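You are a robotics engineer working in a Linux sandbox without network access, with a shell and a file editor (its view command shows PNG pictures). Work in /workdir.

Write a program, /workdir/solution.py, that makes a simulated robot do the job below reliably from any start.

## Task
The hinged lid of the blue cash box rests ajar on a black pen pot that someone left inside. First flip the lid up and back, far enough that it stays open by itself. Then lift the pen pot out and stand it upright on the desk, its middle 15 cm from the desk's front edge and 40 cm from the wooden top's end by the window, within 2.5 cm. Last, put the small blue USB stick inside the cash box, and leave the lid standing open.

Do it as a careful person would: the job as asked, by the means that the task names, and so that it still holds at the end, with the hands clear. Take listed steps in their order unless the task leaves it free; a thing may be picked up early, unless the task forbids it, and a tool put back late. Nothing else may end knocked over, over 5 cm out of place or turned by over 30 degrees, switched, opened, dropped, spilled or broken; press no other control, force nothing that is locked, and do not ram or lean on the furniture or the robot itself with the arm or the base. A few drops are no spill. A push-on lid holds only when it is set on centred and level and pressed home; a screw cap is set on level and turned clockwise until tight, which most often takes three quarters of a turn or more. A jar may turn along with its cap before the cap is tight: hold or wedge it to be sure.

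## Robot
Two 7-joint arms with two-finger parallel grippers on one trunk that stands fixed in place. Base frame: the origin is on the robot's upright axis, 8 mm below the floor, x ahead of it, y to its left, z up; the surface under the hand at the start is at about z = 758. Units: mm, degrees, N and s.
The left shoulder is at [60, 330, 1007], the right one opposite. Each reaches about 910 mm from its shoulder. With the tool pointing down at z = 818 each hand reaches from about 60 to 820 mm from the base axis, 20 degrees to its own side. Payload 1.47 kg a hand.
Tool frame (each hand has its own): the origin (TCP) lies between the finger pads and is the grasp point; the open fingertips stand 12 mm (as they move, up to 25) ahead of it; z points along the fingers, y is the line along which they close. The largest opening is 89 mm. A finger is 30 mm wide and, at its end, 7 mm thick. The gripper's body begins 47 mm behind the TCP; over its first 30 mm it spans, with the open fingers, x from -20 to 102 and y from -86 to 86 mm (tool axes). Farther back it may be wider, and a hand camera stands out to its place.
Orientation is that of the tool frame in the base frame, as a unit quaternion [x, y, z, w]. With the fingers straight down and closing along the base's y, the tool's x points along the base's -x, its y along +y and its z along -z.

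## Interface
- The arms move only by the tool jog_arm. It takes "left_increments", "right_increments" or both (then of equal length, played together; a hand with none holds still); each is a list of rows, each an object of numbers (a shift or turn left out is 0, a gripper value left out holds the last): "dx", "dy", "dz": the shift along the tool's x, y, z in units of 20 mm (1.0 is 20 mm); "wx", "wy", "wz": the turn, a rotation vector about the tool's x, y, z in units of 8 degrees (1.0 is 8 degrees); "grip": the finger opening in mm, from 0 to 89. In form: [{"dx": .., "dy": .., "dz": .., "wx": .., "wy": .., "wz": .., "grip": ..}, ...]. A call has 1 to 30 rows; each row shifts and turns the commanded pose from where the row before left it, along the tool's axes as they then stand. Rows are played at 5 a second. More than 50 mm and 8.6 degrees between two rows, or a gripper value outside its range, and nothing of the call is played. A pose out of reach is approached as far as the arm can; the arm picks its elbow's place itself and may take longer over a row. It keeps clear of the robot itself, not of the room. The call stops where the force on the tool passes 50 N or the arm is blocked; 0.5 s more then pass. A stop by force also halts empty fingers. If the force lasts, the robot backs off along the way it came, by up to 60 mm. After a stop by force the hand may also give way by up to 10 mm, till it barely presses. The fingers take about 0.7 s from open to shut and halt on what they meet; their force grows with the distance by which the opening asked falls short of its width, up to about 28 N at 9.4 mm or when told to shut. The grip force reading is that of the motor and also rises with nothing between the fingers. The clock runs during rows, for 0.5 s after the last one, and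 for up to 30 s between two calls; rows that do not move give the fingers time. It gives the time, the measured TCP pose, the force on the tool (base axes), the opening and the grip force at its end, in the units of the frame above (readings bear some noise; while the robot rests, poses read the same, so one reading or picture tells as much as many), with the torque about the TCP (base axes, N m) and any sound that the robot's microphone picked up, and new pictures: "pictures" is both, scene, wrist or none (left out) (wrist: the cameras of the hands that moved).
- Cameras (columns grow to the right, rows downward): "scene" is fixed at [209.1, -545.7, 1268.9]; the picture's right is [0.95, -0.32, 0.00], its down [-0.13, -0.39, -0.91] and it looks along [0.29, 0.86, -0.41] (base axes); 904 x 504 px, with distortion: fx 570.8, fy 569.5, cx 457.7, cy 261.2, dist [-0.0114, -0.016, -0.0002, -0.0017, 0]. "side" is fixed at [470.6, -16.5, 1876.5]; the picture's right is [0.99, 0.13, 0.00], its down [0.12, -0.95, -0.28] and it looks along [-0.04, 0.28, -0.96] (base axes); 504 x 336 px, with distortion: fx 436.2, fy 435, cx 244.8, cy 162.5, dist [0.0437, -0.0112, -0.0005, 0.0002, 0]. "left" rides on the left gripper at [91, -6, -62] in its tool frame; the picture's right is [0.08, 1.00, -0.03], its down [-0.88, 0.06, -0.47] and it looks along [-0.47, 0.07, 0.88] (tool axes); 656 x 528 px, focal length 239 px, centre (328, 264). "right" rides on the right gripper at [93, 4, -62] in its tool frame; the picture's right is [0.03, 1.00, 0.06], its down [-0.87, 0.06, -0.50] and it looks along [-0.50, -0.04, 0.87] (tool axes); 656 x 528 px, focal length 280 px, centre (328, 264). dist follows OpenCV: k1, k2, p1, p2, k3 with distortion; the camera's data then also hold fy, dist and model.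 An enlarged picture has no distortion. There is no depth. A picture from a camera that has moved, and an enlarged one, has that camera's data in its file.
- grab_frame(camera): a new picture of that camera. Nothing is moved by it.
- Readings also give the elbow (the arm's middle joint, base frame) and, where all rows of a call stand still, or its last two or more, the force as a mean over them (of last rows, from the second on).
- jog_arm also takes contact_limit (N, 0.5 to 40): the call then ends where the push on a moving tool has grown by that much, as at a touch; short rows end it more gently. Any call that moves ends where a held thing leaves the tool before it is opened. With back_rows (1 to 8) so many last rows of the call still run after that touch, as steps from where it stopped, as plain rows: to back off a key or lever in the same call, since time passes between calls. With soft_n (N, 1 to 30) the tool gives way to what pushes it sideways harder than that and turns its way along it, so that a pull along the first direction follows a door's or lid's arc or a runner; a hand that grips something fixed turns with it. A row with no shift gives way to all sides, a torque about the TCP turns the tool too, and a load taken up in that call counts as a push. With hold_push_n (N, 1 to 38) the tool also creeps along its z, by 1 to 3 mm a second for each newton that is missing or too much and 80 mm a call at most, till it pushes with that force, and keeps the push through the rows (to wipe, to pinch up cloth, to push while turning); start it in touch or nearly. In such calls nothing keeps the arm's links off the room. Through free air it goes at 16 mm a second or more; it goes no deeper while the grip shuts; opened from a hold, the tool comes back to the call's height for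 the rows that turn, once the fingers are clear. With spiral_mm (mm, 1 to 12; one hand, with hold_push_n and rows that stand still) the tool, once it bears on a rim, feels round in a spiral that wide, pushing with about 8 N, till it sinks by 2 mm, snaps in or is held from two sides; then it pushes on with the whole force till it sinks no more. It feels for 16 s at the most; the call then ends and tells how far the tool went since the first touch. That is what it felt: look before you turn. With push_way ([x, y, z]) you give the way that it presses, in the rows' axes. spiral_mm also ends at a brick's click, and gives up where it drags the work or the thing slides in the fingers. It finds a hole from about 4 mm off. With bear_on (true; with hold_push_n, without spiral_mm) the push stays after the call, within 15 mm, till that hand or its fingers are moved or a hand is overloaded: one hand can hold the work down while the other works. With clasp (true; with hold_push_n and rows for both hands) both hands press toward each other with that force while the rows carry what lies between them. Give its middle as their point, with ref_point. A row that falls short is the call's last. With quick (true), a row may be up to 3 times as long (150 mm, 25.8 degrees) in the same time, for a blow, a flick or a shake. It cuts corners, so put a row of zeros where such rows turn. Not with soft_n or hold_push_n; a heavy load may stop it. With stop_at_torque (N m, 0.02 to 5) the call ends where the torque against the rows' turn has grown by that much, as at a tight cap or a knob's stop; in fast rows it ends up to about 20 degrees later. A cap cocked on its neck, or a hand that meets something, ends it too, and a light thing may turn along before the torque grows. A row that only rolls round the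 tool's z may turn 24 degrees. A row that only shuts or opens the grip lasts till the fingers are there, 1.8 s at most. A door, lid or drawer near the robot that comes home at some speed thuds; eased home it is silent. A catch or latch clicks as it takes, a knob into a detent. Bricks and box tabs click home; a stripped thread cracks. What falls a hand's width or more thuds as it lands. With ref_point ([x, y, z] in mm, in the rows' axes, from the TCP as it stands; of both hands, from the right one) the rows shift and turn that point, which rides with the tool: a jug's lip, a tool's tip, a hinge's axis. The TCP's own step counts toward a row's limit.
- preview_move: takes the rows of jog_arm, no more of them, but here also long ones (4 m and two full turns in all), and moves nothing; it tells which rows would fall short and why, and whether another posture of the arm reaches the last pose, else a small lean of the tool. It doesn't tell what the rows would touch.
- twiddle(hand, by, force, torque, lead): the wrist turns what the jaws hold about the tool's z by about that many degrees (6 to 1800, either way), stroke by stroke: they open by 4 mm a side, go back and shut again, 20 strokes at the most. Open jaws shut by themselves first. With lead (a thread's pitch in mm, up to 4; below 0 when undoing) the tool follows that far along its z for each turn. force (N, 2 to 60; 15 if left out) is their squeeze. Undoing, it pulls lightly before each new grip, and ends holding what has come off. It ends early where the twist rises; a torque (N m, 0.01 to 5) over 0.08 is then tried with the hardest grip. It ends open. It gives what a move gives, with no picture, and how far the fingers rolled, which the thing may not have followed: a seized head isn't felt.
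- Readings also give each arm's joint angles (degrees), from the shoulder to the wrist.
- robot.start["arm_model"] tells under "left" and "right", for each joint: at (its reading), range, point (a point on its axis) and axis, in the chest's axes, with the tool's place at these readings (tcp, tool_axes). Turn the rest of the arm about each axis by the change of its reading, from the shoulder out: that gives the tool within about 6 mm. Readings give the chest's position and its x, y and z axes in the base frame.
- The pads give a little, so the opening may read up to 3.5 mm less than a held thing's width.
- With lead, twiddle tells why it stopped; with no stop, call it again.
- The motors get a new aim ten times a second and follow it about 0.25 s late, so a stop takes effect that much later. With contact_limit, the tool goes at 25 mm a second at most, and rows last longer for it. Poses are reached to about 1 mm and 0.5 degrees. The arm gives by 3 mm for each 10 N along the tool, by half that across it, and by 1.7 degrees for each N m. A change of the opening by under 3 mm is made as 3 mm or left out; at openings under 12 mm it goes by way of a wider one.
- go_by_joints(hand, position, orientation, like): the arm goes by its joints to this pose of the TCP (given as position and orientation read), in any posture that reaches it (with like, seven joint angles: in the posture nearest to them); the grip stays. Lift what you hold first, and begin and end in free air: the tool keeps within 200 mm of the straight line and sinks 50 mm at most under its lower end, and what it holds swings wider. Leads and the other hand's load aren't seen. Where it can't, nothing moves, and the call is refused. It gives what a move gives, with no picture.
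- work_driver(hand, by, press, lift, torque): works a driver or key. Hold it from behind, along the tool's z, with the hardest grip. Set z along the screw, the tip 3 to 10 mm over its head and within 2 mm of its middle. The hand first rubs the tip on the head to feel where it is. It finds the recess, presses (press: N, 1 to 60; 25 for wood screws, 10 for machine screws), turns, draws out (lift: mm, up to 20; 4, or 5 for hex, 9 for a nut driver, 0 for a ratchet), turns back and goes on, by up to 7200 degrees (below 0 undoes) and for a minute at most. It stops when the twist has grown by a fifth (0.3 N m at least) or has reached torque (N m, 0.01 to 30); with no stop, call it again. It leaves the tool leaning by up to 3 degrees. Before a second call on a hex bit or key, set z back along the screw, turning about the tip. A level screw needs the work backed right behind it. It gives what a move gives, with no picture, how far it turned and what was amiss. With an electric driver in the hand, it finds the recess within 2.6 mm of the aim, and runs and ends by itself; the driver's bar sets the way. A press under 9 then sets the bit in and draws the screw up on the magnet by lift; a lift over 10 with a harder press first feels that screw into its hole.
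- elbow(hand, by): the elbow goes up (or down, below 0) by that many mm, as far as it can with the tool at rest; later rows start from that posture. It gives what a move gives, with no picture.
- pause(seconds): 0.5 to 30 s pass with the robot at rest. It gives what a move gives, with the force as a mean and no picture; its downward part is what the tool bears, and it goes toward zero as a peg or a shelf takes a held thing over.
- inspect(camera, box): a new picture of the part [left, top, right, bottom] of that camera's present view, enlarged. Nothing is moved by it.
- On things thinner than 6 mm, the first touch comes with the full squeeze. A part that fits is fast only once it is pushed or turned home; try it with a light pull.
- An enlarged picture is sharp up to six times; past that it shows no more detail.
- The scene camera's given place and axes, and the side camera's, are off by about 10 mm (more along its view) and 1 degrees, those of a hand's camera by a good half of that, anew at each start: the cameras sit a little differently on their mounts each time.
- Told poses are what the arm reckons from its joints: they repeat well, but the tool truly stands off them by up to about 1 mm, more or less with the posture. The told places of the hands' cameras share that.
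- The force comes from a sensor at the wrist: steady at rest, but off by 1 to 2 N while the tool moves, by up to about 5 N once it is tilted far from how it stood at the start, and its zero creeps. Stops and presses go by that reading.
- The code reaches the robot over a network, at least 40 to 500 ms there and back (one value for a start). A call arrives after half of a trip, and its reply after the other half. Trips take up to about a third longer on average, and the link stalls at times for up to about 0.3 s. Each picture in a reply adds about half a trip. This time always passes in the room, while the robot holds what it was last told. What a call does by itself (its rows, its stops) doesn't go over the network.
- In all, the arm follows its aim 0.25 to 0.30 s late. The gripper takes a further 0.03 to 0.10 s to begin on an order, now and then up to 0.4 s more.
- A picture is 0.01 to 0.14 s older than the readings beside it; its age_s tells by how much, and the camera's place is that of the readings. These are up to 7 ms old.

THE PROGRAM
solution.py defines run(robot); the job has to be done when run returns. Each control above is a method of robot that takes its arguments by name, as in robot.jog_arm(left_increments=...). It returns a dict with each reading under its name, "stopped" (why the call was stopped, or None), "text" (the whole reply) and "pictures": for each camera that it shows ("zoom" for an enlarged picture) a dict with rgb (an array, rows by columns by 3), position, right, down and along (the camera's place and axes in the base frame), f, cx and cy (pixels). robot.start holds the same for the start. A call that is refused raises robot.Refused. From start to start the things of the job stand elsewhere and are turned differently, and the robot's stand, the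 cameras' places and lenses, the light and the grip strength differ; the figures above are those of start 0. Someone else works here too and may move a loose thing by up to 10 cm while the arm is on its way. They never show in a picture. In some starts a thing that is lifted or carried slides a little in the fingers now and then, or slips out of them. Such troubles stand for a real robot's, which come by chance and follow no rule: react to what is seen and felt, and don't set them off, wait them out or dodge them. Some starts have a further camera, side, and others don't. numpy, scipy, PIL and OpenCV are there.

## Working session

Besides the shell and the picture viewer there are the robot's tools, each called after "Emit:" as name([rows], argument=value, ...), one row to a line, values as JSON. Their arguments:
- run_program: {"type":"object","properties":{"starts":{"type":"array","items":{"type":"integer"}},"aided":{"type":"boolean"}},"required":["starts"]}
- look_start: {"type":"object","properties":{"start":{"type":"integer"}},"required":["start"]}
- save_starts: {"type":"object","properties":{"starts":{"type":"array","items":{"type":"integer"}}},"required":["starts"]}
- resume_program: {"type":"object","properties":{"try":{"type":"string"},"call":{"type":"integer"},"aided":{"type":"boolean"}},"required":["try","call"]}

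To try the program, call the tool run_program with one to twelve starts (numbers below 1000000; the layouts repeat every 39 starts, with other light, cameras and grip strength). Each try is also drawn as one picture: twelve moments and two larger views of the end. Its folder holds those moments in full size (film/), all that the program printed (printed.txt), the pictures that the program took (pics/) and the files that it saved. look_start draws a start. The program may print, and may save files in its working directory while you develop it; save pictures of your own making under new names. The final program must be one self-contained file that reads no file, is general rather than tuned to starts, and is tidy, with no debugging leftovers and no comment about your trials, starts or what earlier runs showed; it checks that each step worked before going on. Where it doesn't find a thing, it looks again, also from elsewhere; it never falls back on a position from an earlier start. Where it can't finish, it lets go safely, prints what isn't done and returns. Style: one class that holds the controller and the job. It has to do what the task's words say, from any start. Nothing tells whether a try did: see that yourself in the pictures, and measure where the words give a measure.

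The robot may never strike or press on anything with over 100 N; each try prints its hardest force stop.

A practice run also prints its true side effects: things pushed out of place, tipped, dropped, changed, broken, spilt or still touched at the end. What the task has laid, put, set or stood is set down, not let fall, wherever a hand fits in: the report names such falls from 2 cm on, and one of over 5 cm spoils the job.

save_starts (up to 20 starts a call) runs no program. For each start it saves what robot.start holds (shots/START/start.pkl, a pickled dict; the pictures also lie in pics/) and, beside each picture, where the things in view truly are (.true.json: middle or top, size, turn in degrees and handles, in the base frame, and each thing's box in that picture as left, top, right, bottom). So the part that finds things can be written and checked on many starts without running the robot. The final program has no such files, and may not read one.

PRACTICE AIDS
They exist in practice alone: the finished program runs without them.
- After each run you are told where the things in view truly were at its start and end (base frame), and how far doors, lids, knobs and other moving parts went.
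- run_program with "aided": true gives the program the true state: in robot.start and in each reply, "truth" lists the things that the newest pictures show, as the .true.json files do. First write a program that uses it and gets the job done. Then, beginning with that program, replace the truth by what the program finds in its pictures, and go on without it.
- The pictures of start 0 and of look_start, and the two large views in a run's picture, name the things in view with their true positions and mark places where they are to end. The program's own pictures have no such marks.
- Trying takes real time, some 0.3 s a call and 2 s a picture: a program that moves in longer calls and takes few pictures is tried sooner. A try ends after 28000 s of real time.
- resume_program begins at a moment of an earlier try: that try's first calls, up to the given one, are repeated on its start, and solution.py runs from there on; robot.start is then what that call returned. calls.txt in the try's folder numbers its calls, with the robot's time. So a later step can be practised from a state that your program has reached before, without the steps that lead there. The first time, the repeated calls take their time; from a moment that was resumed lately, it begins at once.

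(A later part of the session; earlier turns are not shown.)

```bash
cd /workdir && cat job.py | sed -n 1,420p
```

```text
"""Open the cash box, stand the pen pot on the desk and lay the USB stick in the box.

Lengths are in mm and angles in degrees, in the robot's base frame. A tool pose is the array
[x, y, z, yaw, lean x, lean y]: fingers down, turned by yaw, then leant by a level rotation vector.
The box's frame lies on the desk under the middle of its hinge, with x towards its back.
"""

import itertools
from types import SimpleNamespace

import cv2
import numpy as np
from scipy.optimize import least_squares
from scipy.spatial.transform import Rotation

# The task.
GOAL_FROM_FRONT, GOAL_FROM_END = 150, 400
GOAL_AIM, GOAL_LIMIT = 12, 22
ROUGH_DESK_Z = 755
ATTEMPTS = 7

# The robot.
SIDE = {"left": 1, "right": -1}
ROW_KEYS = ("dx", "dy", "dz", "wx", "wy", "wz")
ROWS_PER_CALL = 30
FREE_STEP, CARRY_STEP, GUARDED_STEP, TOUCH_STEP = 35, 22, 5, 2  # mm a row
TOUCH_FORCE, GUARD_FORCE = 4, 12
FULLY_OPEN = 89
TRAVEL_HEIGHT = 280  # of the TCP over the desk; clears the open lid
FINGER_PROFILE = ((0, 15, 35, 45, 52, 60), (7, 9, 13, 22, 30, 35))  # height over tip, thickness
HAND_BLOCKS = (((-40, 40), (-56, 56), (-200, -60)),  # body, camera and rear housing, in tool axes
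               ((40, 112), (-24, 24), (-140, -44)),
               ((-76, -40), (-24, 24), (-170, -100)))

# The shapes of the things; their places and sizes are measured.
BOX_DEPTH, BOX_HALF_WIDTH, BOX_WALL, BOX_TAPER, BOX_FLOOR = 168, 124, 52, 6.5, 4
HINGE_HEIGHT, LID_SKIRT, LID_TOP, LID_INSET = 54, 20, 27, 9
LID_STAYS_OPEN, LID_RELEASE = 92, 102
STICK_LENGTH, STICK_WIDTH = 58, 18


def rotation(axis, angle):
    return Rotation.from_euler(axis, angle, degrees=True).as_matrix()


def make_pose(point, yaw, lean=(0, 0)):
    return np.r_[point, yaw, lean[:2]].astype(float)


def shifted(pose, shift):
    return pose + np.r_[shift, 0, 0, 0]


def at_height(pose, z):
    return np.r_[pose[:2], z, pose[3:]]


def tool_axes(pose):
    lean = Rotation.from_rotvec(np.r_[pose[4:], 0], degrees=True).as_matrix()
    return lean @ rotation("z", pose[3]) @ np.diag([-1, 1, -1])


def lattice(*ranges):
    """All combinations of the given coordinates, with the coordinates along the last axis."""
    return np.stack(np.meshgrid(*ranges, indexing="ij"), -1).astype(float)


def mean_of_seen(layers):
    """The mean over the layers that are not NaN at each place."""
    count = np.isfinite(layers).sum(0)
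    return np.where(count > 0, np.nansum(layers, 0) / np.maximum(count, 1), np.nan)


class CashBoxJob:
    """The controller and the job. A step that cannot be finished raises RuntimeError."""

    def __init__(self, robot):
        self.robot = robot
        self.state = robot.start
        self.mounts = {hand: np.zeros(6) for hand in SIDE}  # corrections of the hands' cameras
        self.desk_z = ROUGH_DESK_Z
        self.desk_corner = None  # where the front edge meets the window end
        self.desk_axes = None
        self.box = None  # hinge x, hinge y, yaw, lid angle, scale
        self.pot = None
        self.stick = None
        self.loaded_hand = None

    # ---------------------------------------------------------------- the job

    def run(self):
        steps = [("find the cash box and the desk's edges", self.survey),
                 ("open the lid", self.open_lid),
                 ("stand the pen pot on its place", self.move_pot),
                 ("put the USB stick into the box", self.stow_stick),
                 ("confirm that everything stayed in place", self.confirm)]
        try:
            while steps:
                steps[0][1]()
                steps.pop(0)
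            print("Done: the lid stands open, the pen pot is on its place, the stick is in the box.")
        except Exception as problem:
            print(f"Not done: {'; '.join(name for name, _ in steps)}. Reason: {problem}")
            self.let_go()

    def survey(self):
        """Look at the desk from several sides, calibrate the cameras and measure the scene."""
        views = [self.make_view(hand, self.robot.start) for hand in SIDE]
        middle = self.rough_box_place(views)
        for hand, y in (("right", -200), ("left", 200), ("right", -450), ("left", 450)):
            if middle is None:
                views.append(self.look_from(hand, (380, y), 350, 40))
                middle = self.rough_box_place(views[-1:])
        if middle is None:
            raise RuntimeError("the cash box is nowhere to be seen")
        for hand, offset, height, yaw, lean in (("right", (-60, -160), 280, 25, (0, 0)),
                                                ("right", (0, -260), 230, 35, (0, -15)),
                                                ("right", (40, -330), 280, 165, (0, -22)),
                                                ("right", (30, -260), 300, 90, (20, 0)),
                                                ("left", (-40, 40), 280, 25, (0, 0)),
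                                                ("left", (0, 0), 300, 90, (-22, 0)),
                                                ("left", (0, 60), 280, 175, (0, -22)),
                                                ("left", (0, 460), 280, 90, (0, 0))):
            views.append(self.look_from(hand, middle + offset, height, yaw, lean))
        self.calibrate(views)
        self.locate_box(views)
        self.locate_desk(views)
        self.stick = self.detect_stick(views)

    def open_lid(self):
        """The arm farther from the box does this: the nearer one cannot fold up enough."""
        hand = "left" if self.from_box([-BOX_DEPTH, 0, 0])[1] < 0 else "right"
        for offset in (82, 68, -82, 95):
            if self.box[3] < LID_STAYS_OPEN:
                self.swing_lid(hand, SIDE[hand] * offset)
                self.locate_box(self.look_around(hand, self.box_middle()))
        if self.box[3] < LID_STAYS_OPEN:
            raise RuntimeError("the lid does not stay open")

    def fork_pose(self, hand, offset, angle, opening, gap=0, depth=20):
        """The pose with the lower finger gap under the lid's front edge and depth past it."""
        pitch = np.interp(angle, (10, 105), (35, 82))
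        yaw = self.box[2]
        edge = self.from_box(rotation("y", angle) @ [-BOX_DEPTH, offset, 0] + [0, 0, HINGE_HEIGHT])
        reach = [depth - self.tip_length(opening), 0, opening / 2 - gap]
        return make_pose(edge + rotation("z", yaw) @ rotation("y", pitch) @ reach,
                         yaw + SIDE[hand] * 90, rotation("z", yaw) @ [0, pitch - 90, 0])

    def swing_lid(self, hand, offset):
        """Take the lid's edge loosely between the fingers: one lifts it, the other eases it back."""
        ajar, wide, narrow = self.box[3], 60, 38
        gap = np.clip(0.45 * BOX_DEPTH * np.radians(ajar) - 4.5, 2, 10)
        ready = self.fork_pose(hand, offset, ajar, wide, gap, depth=-25)
        inserted = self.fork_pose(hand, offset, ajar, wide, gap)
        above = make_pose(self.from_box([-BOX_DEPTH - 60, offset, 220]), ready[3], ready[4:] / 2)
        arc = [self.fork_pose(hand, offset, angle, narrow)
               for angle in np.linspace(ajar + 2, LID_RELEASE, 28)]
        self.travel(hand, above, grip=wide)
        if not self.reachable(hand, [ready, inserted, *arc[::3]]):
            return
        if self.move(hand, [ready], CARRY_STEP) and self.move(hand, [inserted], limit=TOUCH_FORCE + 2):
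            if self.move(hand, arc, grip=narrow, limit=GUARD_FORCE):
                self.set_grip(hand, wide)
                self.set_grip(hand, FULLY_OPEN)
                self.move(hand, [shifted(arc[-1], -50 * tool_axes(arc[-1])[:, 2])], limit=GUARD_FORCE)
                return
            reached = np.argmin(np.linalg.norm(np.array(arc) - self.pose(hand), axis=1))
            self.move(hand, arc[reached::-1], limit=2 * GUARD_FORCE)
            self.move(hand, [inserted], grip=wide, limit=GUARD_FORCE)
        self.move(hand, [ready], limit=GUARD_FORCE)
        self.move(hand, [above], CARRY_STEP)

    def move_pot(self):
        near = self.box_middle()
        for _ in range(ATTEMPTS):
            self.locate_pot(near)
            if self.pot_error() < GOAL_AIM:
                return
            near = self.carry_pot("left") if self.grip_pot("left") else self.pot.place
        self.locate_pot(near)
        if self.pot_error() > GOAL_LIMIT:
            raise RuntimeError(f"the pen pot stands {self.pot_error():.0f} mm from its place")

    def pot_pose(self, place, rim_z):
        """The pose that pinches the near wall of a pot standing at that place."""
        wall = np.r_[place, rim_z - 8] + rotation("z", self.box[2]) @ [3.5 - self.pot.radius, 0, 0]
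        return make_pose(wall, self.box[2] + 90)

    def grip_pot(self, hand):
        grasp = self.pot_pose(self.pot.place, self.pot.rim_z)
        above = shifted(grasp, (0, 0, 50))
        self.travel(hand, above, grip=36)
        if self.move(hand, [grasp], limit=TOUCH_FORCE + 2):
            if self.shut(hand):
                return True
            self.set_grip(hand, 36)
        self.move(hand, [above], CARRY_STEP)
        return False

    def carry_pot(self, hand):
        """Carry the held pot to its place and set it down. Returns where it was left."""
        start = self.pose(hand)
        floor = self.floor_under(self.pot.place)
        end = self.pot_pose(self.goal(), self.pot.rim_z - floor + self.desk_z)
        by_box = self.outside_box(np.r_[self.pot.place, floor]) < self.pot.radius + 20
        rise = BOX_WALL + 22 if by_box or self.to_box(start[:3])[1] < 0 else 20
        way = [shifted(start, (0, 0, rise)), at_height(end, start[2] + rise), shifted(end, (0, 0, 25))]
        if self.move(hand, way, CARRY_STEP) or not self.holds(hand):
            self.set_down(hand, end[2] - 8)
        else:
            raise RuntimeError("the way of the pen pot is blocked")
        return self.pose(hand)[:2] - end[:2] + self.goal()

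    def stow_stick(self):
        """Pick the stick up from wherever it lies until it has been laid down in the box."""
        near = self.stick.place if self.stick else self.from_box([-120, -300, 0])[:2]
        blocked, laid = set(), False
        for attempt in range(ATTEMPTS + 1):
            self.locate_stick(near)
            if attempt == ATTEMPTS or (laid and self.stick.inside):
                break
            hand = self.hand_for(self.stick.place)
            grasp = self.plan_stick_grasp(hand, blocked)
            if grasp is None:
                break
            laid = self.grip_stick(hand, grasp, blocked) and self.carry_stick(hand)
            near = self.pose(hand)[:2]
        if not self.stick.inside:
            raise RuntimeError("the USB stick could not be picked up and carried")

    def grip_stick(self, hand, grasp, blocked):
        """Feel for the surface with the fingertips, then shut them just above it."""
        self.travel(hand, grasp.above, grip=grasp.opening)
        self.move(hand, [shifted(grasp.pose, (0, 0, 8))], limit=TOUCH_FORCE + 2)
        self.touch_down(hand, grasp.pose[2] - 5)
        touched = self.pose(hand)
        if touched[2] < grasp.pose[2] + 4:
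            self.move(hand, [at_height(grasp.pose, touched[2] + grasp.growth + 0.6)])
            if self.shut(hand):
                return True
        else:
            blocked.add(grasp.key)
        self.move(hand, [grasp.above], CARRY_STEP)
        return False

    def carry_stick(self, hand):
        """Lay the held stick in the box; the hand turns well in front of the lid on the way."""
        start = self.pose(hand)
        over_floor = start[2] - self.floor_under(self.stick.place)
        yaw = self.box[2] + SIDE[hand] * 90
        lean = rotation("z", yaw - start[3]) @ np.r_[start[4:], 0]
        end = make_pose(self.from_box([-95, SIDE[hand] * 25, BOX_FLOOR + over_floor]), yaw, lean)
        if self.stick.inside:
            end, way = start, [shifted(start, (0, 0, 15))]
        else:
            height = BOX_WALL + 16 + over_floor
            back = tool_axes(start)[:, 2]
            lifted = shifted(start, back / back[2] * (self.desk_z + height - start[2]))
            y = self.to_box(lifted[:3])[1]
            way = [lifted, np.r_[self.from_box([-135, y, height]), start[3:]],
                   make_pose(self.from_box([-135, np.clip(y, -190, 190), height]), yaw, lean),
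                   at_height(end, lifted[2]), shifted(end, (0, 0, 12))]
        if not self.move(hand, way, CARRY_STEP) and self.holds(hand):
            raise RuntimeError("the way of the USB stick is blocked")
        return self.set_down(hand, end[2] - 6)

    def confirm(self):
        """A last look at all three results, with the hands clear of them."""
        views = self.look_around("right", self.box_middle())
        self.locate_box(views)
        stick = self.detect_stick(views)
        self.locate_pot(self.goal())
        if self.box[3] < LID_STAYS_OPEN:
            raise RuntimeError("the lid has fallen shut")
        if self.pot_error() > GOAL_LIMIT:
            self.move_pot()
        if stick and not stick.inside:
            self.stick = stick
            self.stow_stick()

    def let_go(self):
        """Set down whatever is held and draw both hands up."""
        try:
            if self.loaded_hand:
                self.set_down(self.loaded_hand, self.desk_z + 20)
            for hand in SIDE:
                pose = self.pose(hand)
                if pose[2] < self.desk_z + TRAVEL_HEIGHT:
                    self.move(hand, [at_height(pose, self.desk_z + TRAVEL_HEIGHT)], limit=GUARD_FORCE)
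        except self.robot.Refused as refusal:
            print(f"The hands could not be cleared: {refusal}")

    # ---------------------------------------------------------------- moving

    def pose(self, hand):
        """The measured pose, with the yaw counted the way round that the wrist can turn."""
        axes = Rotation.from_quat(self.state[f"{hand}_orientation"]).as_matrix()
        swing = np.cross((0, 0, -1), axes[:, 2])
        sine = np.linalg.norm(swing)
        lean = swing / max(sine, 1e-9) * np.degrees(np.arctan2(sine, -axes[2, 2]))
        closing = Rotation.from_rotvec(-lean, degrees=True).apply(axes[:, 1])
        yaw = np.degrees(np.arctan2(-closing[0], closing[1]))
        yaw = SIDE[hand] * ((SIDE[hand] * yaw + 45) % 360 - 45)
        return make_pose(self.state[f"{hand}_position"], yaw, lean)

    def rows(self, hand, poses, step, turn=8):
        way = [self.pose(hand)]
        for pose in poses:
            change = pose - way[-1]
            angle = abs(change[3]) + np.linalg.norm(change[4:])
            count = int(np.ceil(max(np.linalg.norm(change[:3]) / step, angle / turn, 1)))
            way.extend(np.linspace(way[-1], pose, count + 1)[1:])
        rows = []
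        for before, after in zip(way, way[1:]):
            axes = tool_axes(before)
            twist = Rotation.from_matrix(axes.T @ tool_axes(after)).as_rotvec(degrees=True)
            rows.append(dict(zip(ROW_KEYS, np.r_[(after - before)[:3] @ axes / 20, twist / 8].tolist())))
        return rows

    def play(self, hand, rows, **options):
        """Play the rows; tells whether they ran without a stop."""
        for first in range(0, len(rows), ROWS_PER_CALL):
            options[f"{hand}_increments"] = rows[first:first + ROWS_PER_CALL]
            self.state = self.robot.jog_arm(**options)
            if self.state["stopped"]:
                return False
        return True

    def move(self, hand, poses, step=FREE_STEP, grip=None, limit=None):
        """Go through the poses, stopping at a push of limit newtons. Tells whether it arrived."""
        rows = self.rows(hand, poses, step)
        if grip is not None:
            rows[0]["grip"] = float(grip)
        if not self.play(hand, rows, **({"contact_limit": limit} if limit else {})):
            return False
        error = self.pose(hand) - poses[-1]
        return np.linalg.norm(error[:3]) < 6 and np.linalg.norm(error[3:]) < 3

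    def reachable(self, hand, poses):
        rows = self.rows(hand, poses, step=150, turn=30)[:ROWS_PER_CALL]
        return "fall short" not in self.robot.preview_move(**{f"{hand}_increments": rows})["text"]

    def way_over(self, hand, pose):
        """The way to the pose that passes over everything on the desk."""
        safe = self.desk_z + TRAVEL_HEIGHT
        ends = (self.pose(hand), pose)
        return [at_height(end, safe) for end in ends if end[2] < safe - 2] + [pose]

    def travel(self, hand, pose, grip=None, exact=True):
        """Go to a pose in free air, after the other hand has made room."""
        other = "left" if hand == "right" else "right"
        room = max(380, 380 + SIDE[other] * pose[1])
        if SIDE[other] * self.pose(other)[1] < room - 30:
            rest = make_pose((400, SIDE[other] * room, self.desk_z + 340), SIDE[other] * 70)
            self.move(other, self.way_over(other, rest))
        arrived = self.move(hand, self.way_over(hand, pose))
        if self.state["stopped"]:
            raise RuntimeError(f"the {hand} arm was stopped on its way: {self.state['stopped']}")
        if not arrived:
            self.state = self.robot.elbow(hand=hand, by=150)
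            if not self.move(hand, self.way_over(hand, pose)) and exact:
                raise RuntimeError(f"the {hand} arm does not reach {pose[:3].round()}")
        if exact:
            self.move(hand, [pose], grip=grip)

    def set_grip(self, hand, opening):
        self.play(hand, [{"grip": float(min(opening, FULLY_OPEN))}, {}])

    def holds(self, hand):
        return self.state[f"{hand}_gripper_width"] > 1.5

    def shut(self, hand):
        """Shut the fingers; tells whether they hold something."""
        self.set_grip(hand, 0)
        self.loaded_hand = hand if self.holds(hand) else None
        return self.holds(hand)

    def touch_down(self, hand, lowest):
        """Sink until a touch; a stop counts once a second one confirms it at the same height."""
        target, previous = at_height(self.pose(hand), lowest), np.inf
        for _ in range(6):
            if self.move(hand, [target], TOUCH_STEP, limit=TOUCH_FORCE - 1):
                return
            height = self.pose(hand)[2]
            if height < lowest + 10 or previous - height < 2:
                return
            previous = height

    def set_down(self, hand, lowest):
        """Lower the held thing until it bears, let go and rise. Tells whether it was still held."""
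        if self.holds(hand):
            self.touch_down(hand, lowest)
        held = self.holds(hand)
        self.set_grip(hand, self.state[f"{hand}_gripper_width"] + 20)
        self.loaded_hand = None
        self.move(hand, [shifted(self.pose(hand), (0, 0, 50))], CARRY_STEP / 2)
        return held

    # ---------------------------------------------------------------- places and clearances

    def from_box(self, points, box=None):
        x, y, yaw, _, scale = self.box if box is None else box
        return scale * np.asarray(points) @ rotation("z", yaw).T + [x, y, self.desk_z]

    def to_box(self, points):
        x, y, yaw, _, scale = self.box
        return (points - np.array([x, y, self.desk_z])) @ rotation("z", yaw) / scale

    def box_middle(self):
        return self.from_box([-BOX_DEPTH / 2, 0, 0])[:2]

    def outside_box(self, points):
        """The level distance from the box's sloping walls; negative within them."""
        local = self.to_box(points)
        slope = BOX_TAPER * np.clip(1 - local[..., 2] / BOX_WALL, 0, 1)
        return slope + self.block_distance(local[..., :2], (-BOX_DEPTH, -BOX_HALF_WIDTH), (0, BOX_HALF_WIDTH))

    def floor_under(self, place):
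        return self.desk_z + (BOX_FLOOR if self.outside_box(np.r_[place, self.desk_z]) < 0 else 0)
```

```bash
cd /workdir && cat job.py | sed -n 420,900p
```

```text
    def goal(self):
        return self.desk_corner + self.desk_axes @ (GOAL_FROM_FRONT, -GOAL_FROM_END)

    def pot_error(self):
        return np.linalg.norm(self.pot.place - self.goal())

    def hand_for(self, place):
        return "left" if self.to_box(np.r_[place, self.desk_z])[1] > BOX_HALF_WIDTH else "right"

    @staticmethod
    def block_distance(points, low, high):
        beyond = np.maximum(low - points, points - high)
        return np.linalg.norm(np.maximum(beyond, 0), axis=-1) + np.minimum(beyond.max(-1), 0)

    @staticmethod
    def tip_length(opening):
        """How far the fingertips stand ahead of the TCP; they swing on links 55 mm long."""
        return np.sqrt(55 ** 2 - (opening / 2 - 9) ** 2) - 30

    def finger_points(self, opening):
        """Points that fill each of the two fingers, in tool axes."""
        x, share, height = lattice(np.linspace(-15, 15, 7), np.linspace(0, 1, 5), range(0, 76, 5)).reshape(-1, 3).T
        finger = np.c_[x, opening / 2 + share * np.interp(height, *FINGER_PROFILE), self.tip_length(opening) - height]
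        return finger, finger * (1, -1, 1)

    def clearance(self, poses, openings):
        """The least distance of the hand from the box, its lid and key, and the pen pot."""
        parts = [finger for opening in openings for finger in self.finger_points(opening)]
        parts += [lattice(*(np.linspace(*span, 12) for span in block)).reshape(-1, 3) for block in HAND_BLOCKS]
        points = np.vstack([np.vstack(parts) @ tool_axes(pose).T + pose[:3] for pose in poses])
        local = self.to_box(points)
        on_lid = (local - [0, 0, HINGE_HEIGHT]) @ rotation("y", self.box[3])
        from_pot = np.linalg.norm(points[:, :2] - self.pot.place, axis=1) - self.pot.radius
        return np.min([
            np.hypot(self.outside_box(points), np.maximum(local[:, 2] - BOX_WALL, 0)) - 1,
            self.block_distance(on_lid, (-BOX_DEPTH - 10, -BOX_HALF_WIDTH - 3, -3), (3, BOX_HALF_WIDTH + 3, LID_TOP)),
            self.block_distance(local, (-BOX_DEPTH - 42, -6, 18), (-BOX_DEPTH, 6, 48)),
            np.maximum(from_pot, points[:, 2] - self.pot.rim_z)])

    def stick_grasps(self, hand):
        """The ways to take the stick, across or end to end, the plainest first."""
        styles = [(abs(pitch) + 2.5 * abs(roll) + abs(slide), False, pitch, roll, slide) for pitch, roll, slide
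                  in itertools.product((0, 15, -15, 30, -30), (0, 8, -8), (0, 10, -10))]
        styles += [(16 + 2 * abs(slide), True, 0, 0, slide) for slide in (0, 5, -5, 10, -10)]
        grasps = []
        for (cost, endwise, pitch, roll, slide), flip in itertools.product(styles, (0, 180)):
            turn = (SIDE[hand] * self.stick.yaw + 90 * endwise - 35) % 180 + 35 + flip
            if turn > 290:
                continue
            opening, width = (82, STICK_LENGTH) if endwise else (36, STICK_WIDTH)
            yaw = SIDE[hand] * turn
            pose = make_pose((0, 0, 0), yaw, rotation("z", yaw) @ [roll, pitch, 0])
            axes = tool_axes(pose)
            depth_open, depth_shut = (-min(np.vstack(self.finger_points(gap)) @ axes[2]) for gap in (opening, width))
            pinch = axes @ [-8 * np.sign(pitch), 0, self.tip_length(width) - 3] + rotation("z", yaw) @ [slide, 0, 0]
            pose[:3] = np.r_[self.stick.place - pinch[:2], self.floor_under(self.stick.place) + depth_open]
            grasps.append(SimpleNamespace(
                cost=cost + abs(turn - 90) / 20, pose=pose, above=shifted(pose, -70 * axes[:, 2]), opening=opening,
                width=width, growth=depth_shut - depth_open, key=(endwise, flip, pitch, roll)))
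        return sorted(grasps, key=lambda grasp: grasp.cost)

    def plan_stick_grasp(self, hand, blocked):
        for grasp in self.stick_grasps(hand):
            way = [*np.linspace(at_height(grasp.above, self.desk_z + TRAVEL_HEIGHT), grasp.above, 4), grasp.pose]
            if (grasp.key not in blocked and self.clearance(way[-1:], (grasp.opening, grasp.width)) > 3.5
                    and self.clearance(way[:-1], (grasp.opening,)) > 6 and self.reachable(hand, way)):
                return grasp
        return None

    # ---------------------------------------------------------------- pictures

    def look_from(self, hand, place, height, turn, lean=(0, 0)):
        self.travel(hand, make_pose(np.r_[place, self.desk_z + height], SIDE[hand] * turn, lean), exact=False)
        self.play(hand, [{"grip": FULLY_OPEN}, {}, {}])
        return self.make_view(hand, self.robot.grab_frame(camera=hand))

    def look_around(self, hand, place):
        """Two pictures of a place from above, from points well apart."""
        return [self.look_from(hand, place + (-10, 0), TRAVEL_HEIGHT, 35),
                self.look_from(hand, place + (0, SIDE[hand] * 90), TRAVEL_HEIGHT, 90)]

    def make_view(self, hand, reply):
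        view = SimpleNamespace(hand=hand, picture=reply["pictures"][hand], pose=self.pose(hand),
                               opening=self.state[f"{hand}_gripper_width"])
        self.prepare(view)
        return view

    @staticmethod
    def camera(view, mount):
        """The place and axes of a view's camera, corrected by a shift and a turn in its own axes."""
        axes = np.column_stack([view.picture[name] for name in ("right", "down", "along")])
        return (view.picture["position"] + axes @ mount[:3],
                axes @ Rotation.from_rotvec(mount[3:], degrees=True).as_matrix())

    def prepare(self, view):
        """Give a view its camera, and maps of blueness and brightness with the fingers blanked."""
        view.origin, view.axes = self.camera(view, self.mounts[view.hand])
        view.centre = np.array([view.picture["cx"], view.picture["cy"]]) - 0.5
        red, green, blue = cv2.split(cv2.GaussianBlur(view.picture["rgb"].astype(np.float32), (0, 0), 0.7))
        fingers = [finger @ tool_axes(view.pose).T + view.pose[:3] for finger in self.finger_points(view.opening)]
        view.blue = self.blanked(view, (blue - red) / (blue + red + 20), fingers, 8)
        view.light = self.blanked(view, np.log(red + green + blue + 20), fingers, 8)

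    def blanked(self, view, image, solids, margin):
        """The image with NaN where the convex solids are, and margin pixels round them."""
        mask = np.zeros(image.shape, np.uint8)
        for solid in solids:
            hull = cv2.convexHull(np.clip(self.project(view, solid), -20000, 20000).round().astype(np.int32))
            cv2.fillConvexPoly(mask, hull, 1)
            cv2.polylines(mask, [hull], True, 1, 2 * margin)
        return np.where(mask, np.float32("nan"), image)

    @staticmethod
    def project(view, points):
        local = (points - view.origin) @ view.axes
        return local[..., :2] / np.maximum(local[..., 2:], 1) * view.picture["f"] + view.centre

    @staticmethod
    def sample(image, pixels):
        return cv2.remap(image, pixels.astype(np.float32), None, cv2.INTER_LINEAR, borderValue=np.nan)

    def seen_at(self, view, image, points):
        """The image's values at a grid of points of the room."""
        return self.sample(image, self.project(view, points))

    @staticmethod
    def level_grid(middle, reach, z, spacing):
        spans = [centre + np.arange(-half, half + 0.1, spacing) for centre, half in zip(middle, reach)]
        return lattice(*spans, [z])[:, :, 0]

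    @staticmethod
    def window_mean(image, window, cover):
        """The mean under a sliding window; NaN where less than that share of it was seen."""
        kernel = (window / window.sum()).astype(np.float32)
        total, seen = (cv2.filter2D(layer.astype(np.float32), -1, kernel, borderType=cv2.BORDER_CONSTANT)
                       for layer in (np.nan_to_num(image), np.isfinite(image)))
        return np.where(seen > cover, total / np.maximum(seen, cover), np.nan)

    # ---------------------------------------------------------------- cameras and desk

    @staticmethod
    def match_features(views):
        """Features seen in two views: the numbers of both views, and the ray in each camera."""
        sift = cv2.SIFT_create(1500, contrastThreshold=0.015)
        features = []
        for view in views:
            keys, codes = sift.detectAndCompute(cv2.cvtColor(view.picture["rgb"], cv2.COLOR_RGB2GRAY), None)
            slopes = (np.array([key.pt for key in keys]) - 0.25 - view.centre) / view.picture["f"]
            features.append((np.c_[slopes, np.ones(len(keys))], np.sqrt(codes / codes.sum(1, keepdims=True))))
        pairs, rays = [], []
        for i, j in itertools.combinations(range(len(views)), 2):
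            if np.linalg.norm(views[i].origin - views[j].origin) > 50:
                for best, second in cv2.BFMatcher().knnMatch(features[i][1], features[j][1], 2):
                    if best.distance < 0.8 * second.distance:
                        pairs.append((i, j))
                        rays.append((features[i][0][best.queryIdx], features[j][0][best.trainIdx]))
        return np.array(pairs), np.array(rays)

    def triangulate(self, views, mounts, pairs, rays):
        """For each pair of rays: where they meet, by how much they miss, and both depths."""
        mounts = dict(zip(SIDE, mounts.reshape(2, 6)))
        origins, axes = map(np.array, zip(*(self.camera(view, mounts[view.hand]) for view in views)))
        first, second = np.einsum("nkij,nkj->kni", axes[pairs], rays)
        base = origins[pairs[:, 1]] - origins[pairs[:, 0]]
        normal = np.cross(first, second)
        size = np.linalg.norm(normal, axis=1) + 1e-9
        depths = np.array([(np.cross(base, ray) * normal).sum(1) / size ** 2 for ray in (second, first)])
        return origins[pairs[:, 0]] + first * depths[0, :, None], (base * normal).sum(1) / size, depths

    def calibrate(self, views):
        """Correct the cameras' mounts so that matched rays meet; most meet at the desk's height."""
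        pairs, rays = self.match_features(views)
        mounts, spread = np.zeros(12), np.tile([5, 5, 5, 0.5, 0.5, 0.5], 2)
        _, miss, depths = self.triangulate(views, mounts, pairs, rays)
        sane = (depths.min(0) > 150) & (depths.max(0) < 1300) & (abs(miss) < 25 + 0.02 * depths.sum(0))
        pairs, rays, weight = pairs[sane], rays[sane], 500 / depths.sum(0)[sane]

        def residuals(trial, noise):
            error = self.triangulate(views, trial, pairs, rays)[1] * weight / noise
            return np.r_[np.sign(error) * np.sqrt(np.log1p(error ** 2)), trial / spread]

        for noise in (5, 1.5, 0.5):
            mounts = least_squares(residuals, mounts, x_scale=spread, args=(noise,)).x
        points, miss, _ = self.triangulate(views, mounts, pairs, rays)
        heights = points[(abs(miss * weight) < 0.8) & (abs(points[:, 2] - ROUGH_DESK_Z) < 45), 2]
        if len(heights) < 20:
            raise RuntimeError("the pictures show too little to measure the desk's height")
        commonest = heights[np.argmax((abs(heights - heights[:, None]) < 1.5).sum(0))]
        self.desk_z = np.median(heights[abs(heights - commonest) < 2.5])
        self.mounts = dict(zip(SIDE, mounts.reshape(2, 6)))
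        for view in views:
            self.prepare(view)

    def wood_edge(self, views, starts, way, length):
        """The line (point, direction) where scans from the starts along the way turn dark."""
        scans = starts[:, None] + np.arange(length)[:, None] * way
        scans = np.dstack([scans, np.full(scans.shape[:2], self.desk_z)])
        points = []
        for view in views:
            light = self.seen_at(view, view.light, scans)
            drops = np.nan_to_num(light[:, :-6] - light[:, 6:])
            for scan, drop in zip(scans[:, 3:, :2], drops):
                first = np.argmax(drop > 0.4)
                point = scan[first + np.argmax(drop[first:first + 8])]
                if drop[first] > 0.4 and 0 < (point - view.origin[:2]) @ way < 550:
                    points.append(point)
        if len(points) < 12:
            return None
        points = np.array(points)
        best = np.zeros(len(points), bool)
        for angle in np.arange(-25, 25, 0.5):
            offsets = points @ rotation("z", angle)[:2, :2] @ way
            close = abs(offsets - offsets[:, None]) < 3
            best = max(best, close[np.argmax(close.sum(0))], key=np.sum)
        if best.sum() < 12:
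            return None
        middle = points[best].mean(0)
        return middle, np.linalg.svd(points[best] - middle, full_matrices=False)[2][0]

    def measure_desk(self, views):
        starts = self.box_middle() + lattice([60], np.r_[-600:-200:15, 200:650:15]).reshape(-1, 2)
        front = self.wood_edge(views, starts, np.array([-1, 0]), 450)
        if front is None:
            return False
        along = front[1] * np.sign(front[1][1])
        axes = np.array([[along[1], -along[0]], along]).T
        beside_box = (self.box_middle() - front[0]) @ along + 250
        starts = front[0] + lattice(range(15, 300, 8), [beside_box]).reshape(-1, 2) @ axes.T
        end = self.wood_edge(views, starts, along, 800)
        if end is None or abs(end[1] @ along) > 0.08:
            return False
        self.desk_corner, self.desk_axes = front[0] + (end[0] - front[0]) @ along * along, axes
        return True

    def locate_desk(self, views):
        viewpoints = [((20, 540), 300, 75), ((40, 400), 340, 120), ((60, 250), 340, 160)]
        while not self.measure_desk(views):
            if not viewpoints:
                raise RuntimeError("the desk's front edge and window end cannot be made out")
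            offset, height, turn = viewpoints.pop(0)
            views = views + [self.look_from("left", self.box_middle() + offset, height, turn)]

    # ---------------------------------------------------------------- the cash box

    def rough_box_place(self, views):
        """The middle of the box-sized patch that is blue in all views and most unlike its surround."""
        grid = self.level_grid((450, 0), (400, 700), self.desk_z + 75, 5)
        blue = np.fmin.reduce([self.seen_at(view, view.blue, grid) for view in views])
        x, y = abs(np.mgrid[-140:141:5, -180:181:5])
        contrast = np.nan_to_num(self.window_mean(blue, (x < 75) & (y < 115), 0.7)
                                 - self.window_mean(blue, (x > 105) | (y > 145), 0.4))
        return grid.reshape(-1, 3)[np.argmax(contrast), :2] if contrast.max() > 0.2 else None

    def box_solids(self, box):
        """The corners of the two convex solids that make up the box: its body and its lid."""
        def ring(inset, z):
            radius, corners = 7, np.array([(1, 1), (-1, 1), (-1, -1), (1, -1)]).repeat(3, 0)
            angles = np.radians(np.add.outer(range(0, 360, 90), (0, 45, 90)).ravel())
            half = np.array([BOX_DEPTH / 2 - 1, BOX_HALF_WIDTH]) - inset - radius
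            outline = corners * half + radius * np.c_[np.cos(angles), np.sin(angles)]
            return np.c_[outline - [BOX_DEPTH / 2 + 1, 0], np.full(len(angles), z)]

        body = np.r_[ring(BOX_TAPER, 0), ring(0, BOX_WALL)]
        lid = np.r_[ring(0, 0), ring(0, LID_SKIRT), ring(LID_INSET, LID_TOP)]
        lid = lid @ rotation("y", box[3]).T + [0, 0, HINGE_HEIGHT]
        return self.from_box(body, box), self.from_box(lid, box)

    def outline_edges(self, view, solids, reach):
        """Pair points on the solids' outline with the best blue edge within reach pixels.

        Returns the points as blends of the solids' corners, the edges' pixels, the outward
        normals, and whether there is an edge at all.
        """
        corners = np.vstack(solids)
        pixels = self.project(view, corners).astype(np.float32)
        parts = np.split(np.arange(len(corners)), [len(solids[0])])
        hulls = [part[cv2.convexHull(pixels[part], returnPoints=False).ravel()] for part in parts]
        unit = np.eye(len(corners))
        marks = []
        for hull, other in zip(hulls, hulls[::-1]):
            for i, j in zip(hull, np.roll(hull, -1)):
                side = pixels[j] - pixels[i]
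                length = np.linalg.norm(side)
                for share in np.linspace(0, 1, int(min(length / 6, 30)) + 2)[1:-1]:
                    blend = unit[i] * (1 - share) + unit[j] * share
                    pixel = self.project(view, blend @ corners)
                    if cv2.pointPolygonTest(pixels[other], tuple(pixel), True) < -3:
                        marks.append((blend, pixel, (side[1] / length, -side[0] / length)))
        if not marks:
            return unit[:0], np.zeros((0, 2)), np.zeros((0, 2)), np.zeros(0, bool)
        blends, pixels, normals = map(np.array, zip(*marks))
        steps = np.arange(-reach - 1, reach + 1.1, 0.5)
        blue = self.sample(view.blue, pixels[:, None] + steps[:, None] * normals[:, None])
        seen = np.isfinite(blue).all(1)
        drops = (blue[:, :-4] - blue[:, 4:])[seen]
        edges = pixels[seen] + steps[2:-2][drops.argmax(1), None] * normals[seen]
        return blends[seen], edges, normals[seen], drops.max(1) > 0.06

    def fit_box(self, views, box):
        """Draw the box's outline onto the pictures' edges. Returns the share that fits, and the box."""
        def misses(trial, edges):
            corners = np.vstack(self.box_solids(trial))
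            return np.concatenate([
                np.where(found, ((self.project(view, blends @ corners) - pixels) * normals).sum(1), 10)
                for view, (blends, pixels, normals, found) in zip(views, edges)] + [[100 * (trial[4] - 1)]])

        for reach in (24, 16, 10, 6, 4):
            edges = [self.outline_edges(view, self.box_solids(box), reach) for view in views]
            fit = least_squares(misses, box, args=(edges,), loss="cauchy", f_scale=reach / 5,
                                x_scale=(1, 1, 0.5, 0.5, 0.01), max_nfev=20)
            box = fit.x
        plausible = len(fit.fun) > 50 and abs(box[4] - 1) < 0.12 and -2 < box[3] < 130
        return (np.mean(abs(fit.fun) < 2.5) if plausible else 0), box

    def measure_box(self, views):
        guesses = [] if self.box is None else [np.r_[self.box[:3], LID_RELEASE, self.box[4]], self.box]
        middle = self.rough_box_place(views)
        if middle is not None:
            guesses += [np.r_[middle + rotation("z", yaw)[:2, 0] * BOX_DEPTH / 2, yaw, angle, 1]
                        for angle in (15, LID_RELEASE, 35) for yaw in (0, 20, -20)]
        best = 0.5
        for guess in guesses:
            share, box = self.fit_box(views, guess)
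            if share > best:
                best, self.box = share, box
            if best > 0.7:
                break
        return best > 0.5

    def locate_box(self, views):
        viewpoints = [("left", (380, 130)), ("right", (380, -130))]
        while not self.measure_box(views):
            if not viewpoints:
                raise RuntimeError("the cash box cannot be made out")
            hand, place = viewpoints.pop(0)
            views = [self.look_from(hand, place, 360, turn) for turn in (25, 90)]

    # ---------------------------------------------------------------- the pen pot

    def ring_scores(self, views, grid, radii, spacing):
        """For each radius and grid point: how well the pictures' edges run along that circle."""
        fields = []
        for view in views:
            light = cv2.GaussianBlur(self.seen_at(view, view.light, grid), (3, 3), 0.6)
            along_x, along_y = np.gradient(light)
            slope = along_x + 1j * along_y
            fields.append(np.nan_to_num(slope) ** 2 / (np.nan_to_num(abs(slope)) ** 2 + 0.03 ** 2))
        field = np.mean(fields, 0)
        x, y = np.mgrid[-36:37, -36:37] * spacing
        scores = []
        for radius in radii:
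            band = np.clip(3.5 - abs(np.hypot(x, y) - radius + 1.5), 0, 1.5)
            kernel = band / band.sum() * np.exp(2j * np.arctan2(y, x))
            scores.append(sum(cv2.filter2D(part(field).astype(np.float32), -1, part(kernel).astype(np.float32),
                                           borderType=cv2.BORDER_CONSTANT) for part in (np.real, np.imag)))
        return np.array(scores)

    def detect_pot(self, views, near):
        """An upright pot near that place: a level rim straight over a foot of the same size."""
        spacing, radii = 1.5, np.arange(34, 48.1, 1.5)
        grid = self.level_grid(near, (180, 180), self.desk_z + 6, spacing)
        foot = self.ring_scores(views, grid, radii, spacing)
        best, pot = 0.4, None
        for height in np.arange(78, 124, 2.5):
            rim = self.ring_scores(views, grid + [0, 0, height - 6], radii, spacing)
            score = 0.7 * rim + 0.3 * foot
            if score.max() > best:
                size, row, column = np.unravel_index(np.argmax(score), score.shape)
                best = score.max()
                pot = SimpleNamespace(place=grid[row, column, :2], radius=radii[size], rim_z=self.desk_z + height,
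                                      score=best)
        return pot

    def locate_pot(self, near):
        between = (self.box_middle() + self.goal()) / 2
        for place in (near, between, self.box_middle() - (30, 30), self.goal() + (30, 30)):
            pot = self.detect_pot(self.look_around("left", place), place)
            if pot:
                self.pot = pot
                return
        raise RuntimeError("no upright pen pot is to be seen")

    # ---------------------------------------------------------------- the USB stick

    def best_bar(self, image, grid, allowed, spacing):
        """The stick-sized bar that stands out most on all sides: its contrast, middle and yaw."""
        offsets = lattice(*[np.arange(-30, 31) * spacing] * 2)
        yaws = np.arange(0, 180, 12)
        scores = []
        for yaw in yaws:
            a, b = np.moveaxis(offsets @ rotation("z", yaw)[:2, :2], -1, 0)
            borders = [(abs(a) < 20) & (abs(b - shift) < 3) for shift in (-14, 14)]
            borders += [(abs(b) < 6) & (abs(a - shift) < 3) for shift in (-41, 41)]
            around = np.array([self.window_mean(image, border, 0.4) for border in borders])
            contrast = self.window_mean(image, (abs(a) < 20) & (abs(b) < 6.5), 0.7) - np.fmax.reduce(around)
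            scores.append(np.nan_to_num(contrast) * (allowed & (np.isfinite(around).sum(0) >= 3)))
        scores = np.array(scores)
        peak = grid.reshape(-1, 3)[np.argmax(scores.max(0))]
        weights = np.maximum(scores - 0.8 * scores.max(), 1e-12) * (np.linalg.norm(grid - peak, axis=-1) < 20)
        yaw = np.angle(weights.sum((1, 2)) @ np.exp(2j * np.radians(yaws)), deg=True) / 2
        return scores.max(), np.tensordot(weights.sum(0), grid, 2) / weights.sum(), yaw

    def stick_middle(self, views, point, yaw):
        """The middle of the whole stick, its metal plug included, from a point on its body."""
        axes = rotation("z", yaw)
        grid = point + lattice(range(-41, 42), (-15, 15, -4, -2, 0, 2, 4), [0])[:, :, 0] @ axes.T
        light = mean_of_seen([self.seen_at(view, view.light, grid) for view in views])
        unlike = np.fmin(abs(light[:, 2:] - light[:, :1]), abs(light[:, 2:] - light[:, 1:2]))
        cover = np.convolve(np.minimum(np.nan_to_num(unlike).max(1), 0.25), np.ones(STICK_LENGTH + 1), "valid")
        return (point + axes[:, 0] * (np.mean(np.flatnonzero(cover >= 0.99 * cover.max())) - 12))[:2]

    def detect_stick(self, views):
        """The stick is bluer than the desk round it, or brighter than the box's floor."""
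        spacing, finds = 1.5, []
        grid = self.level_grid(self.box_middle() - (0, 100), (300, 650), self.desk_z + 6, spacing)
        depth = (grid[..., :2] - self.desk_corner) @ self.desk_axes[:, 0]
        solids = self.box_solids(self.box)
        blue = mean_of_seen([self.seen_at(view, self.blanked(view, view.blue, solids, 2), grid) for view in views])
        contrast, point, yaw = self.best_bar(blue, grid, (depth > 0) & (depth < 400), spacing)
        finds.append((contrast / 0.15, point, yaw, False))
        if self.box[3] > LID_STAYS_OPEN:
            grid = self.level_grid(self.box_middle(), (150, 180), self.desk_z + BOX_FLOOR + 7, spacing)
            light = np.mean([self.seen_at(view, view.light, grid) for view in views], 0)
            contrast, point, yaw = self.best_bar(light, grid, self.outside_box(grid) < -7, spacing)
            finds.append((contrast / 0.15, point, yaw, True))
        strength, point, yaw, inside = max(finds, key=lambda find: find[0])
        if strength < 1:
            return None
        return SimpleNamespace(place=self.stick_middle(views, point, yaw), yaw=yaw, inside=inside,
                               score=[find[0] * 0.15 for find in finds])

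    def locate_stick(self, near):
        """Look where the stick should be, then elsewhere; measure it from straight above."""
        places = [near] + [self.from_box([x, y, 0])[:2]
                           for x, y in ((-100, 0), (-120, -250), (-120, -500), (30, -200), (-120, 220))]
        for _ in range(len(places) + 4):
            if not places:
                break
            place = places.pop(0)
            stick = self.detect_stick(self.look_around(self.hand_for(place), place))
            if stick and np.linalg.norm(stick.place - place) < 60:
                self.stick = stick
                return
            if stick:
                places.insert(0, stick.place)
        raise RuntimeError("the USB stick is nowhere to be seen")


def run(robot):
    CashBoxJob(robot).run()
```

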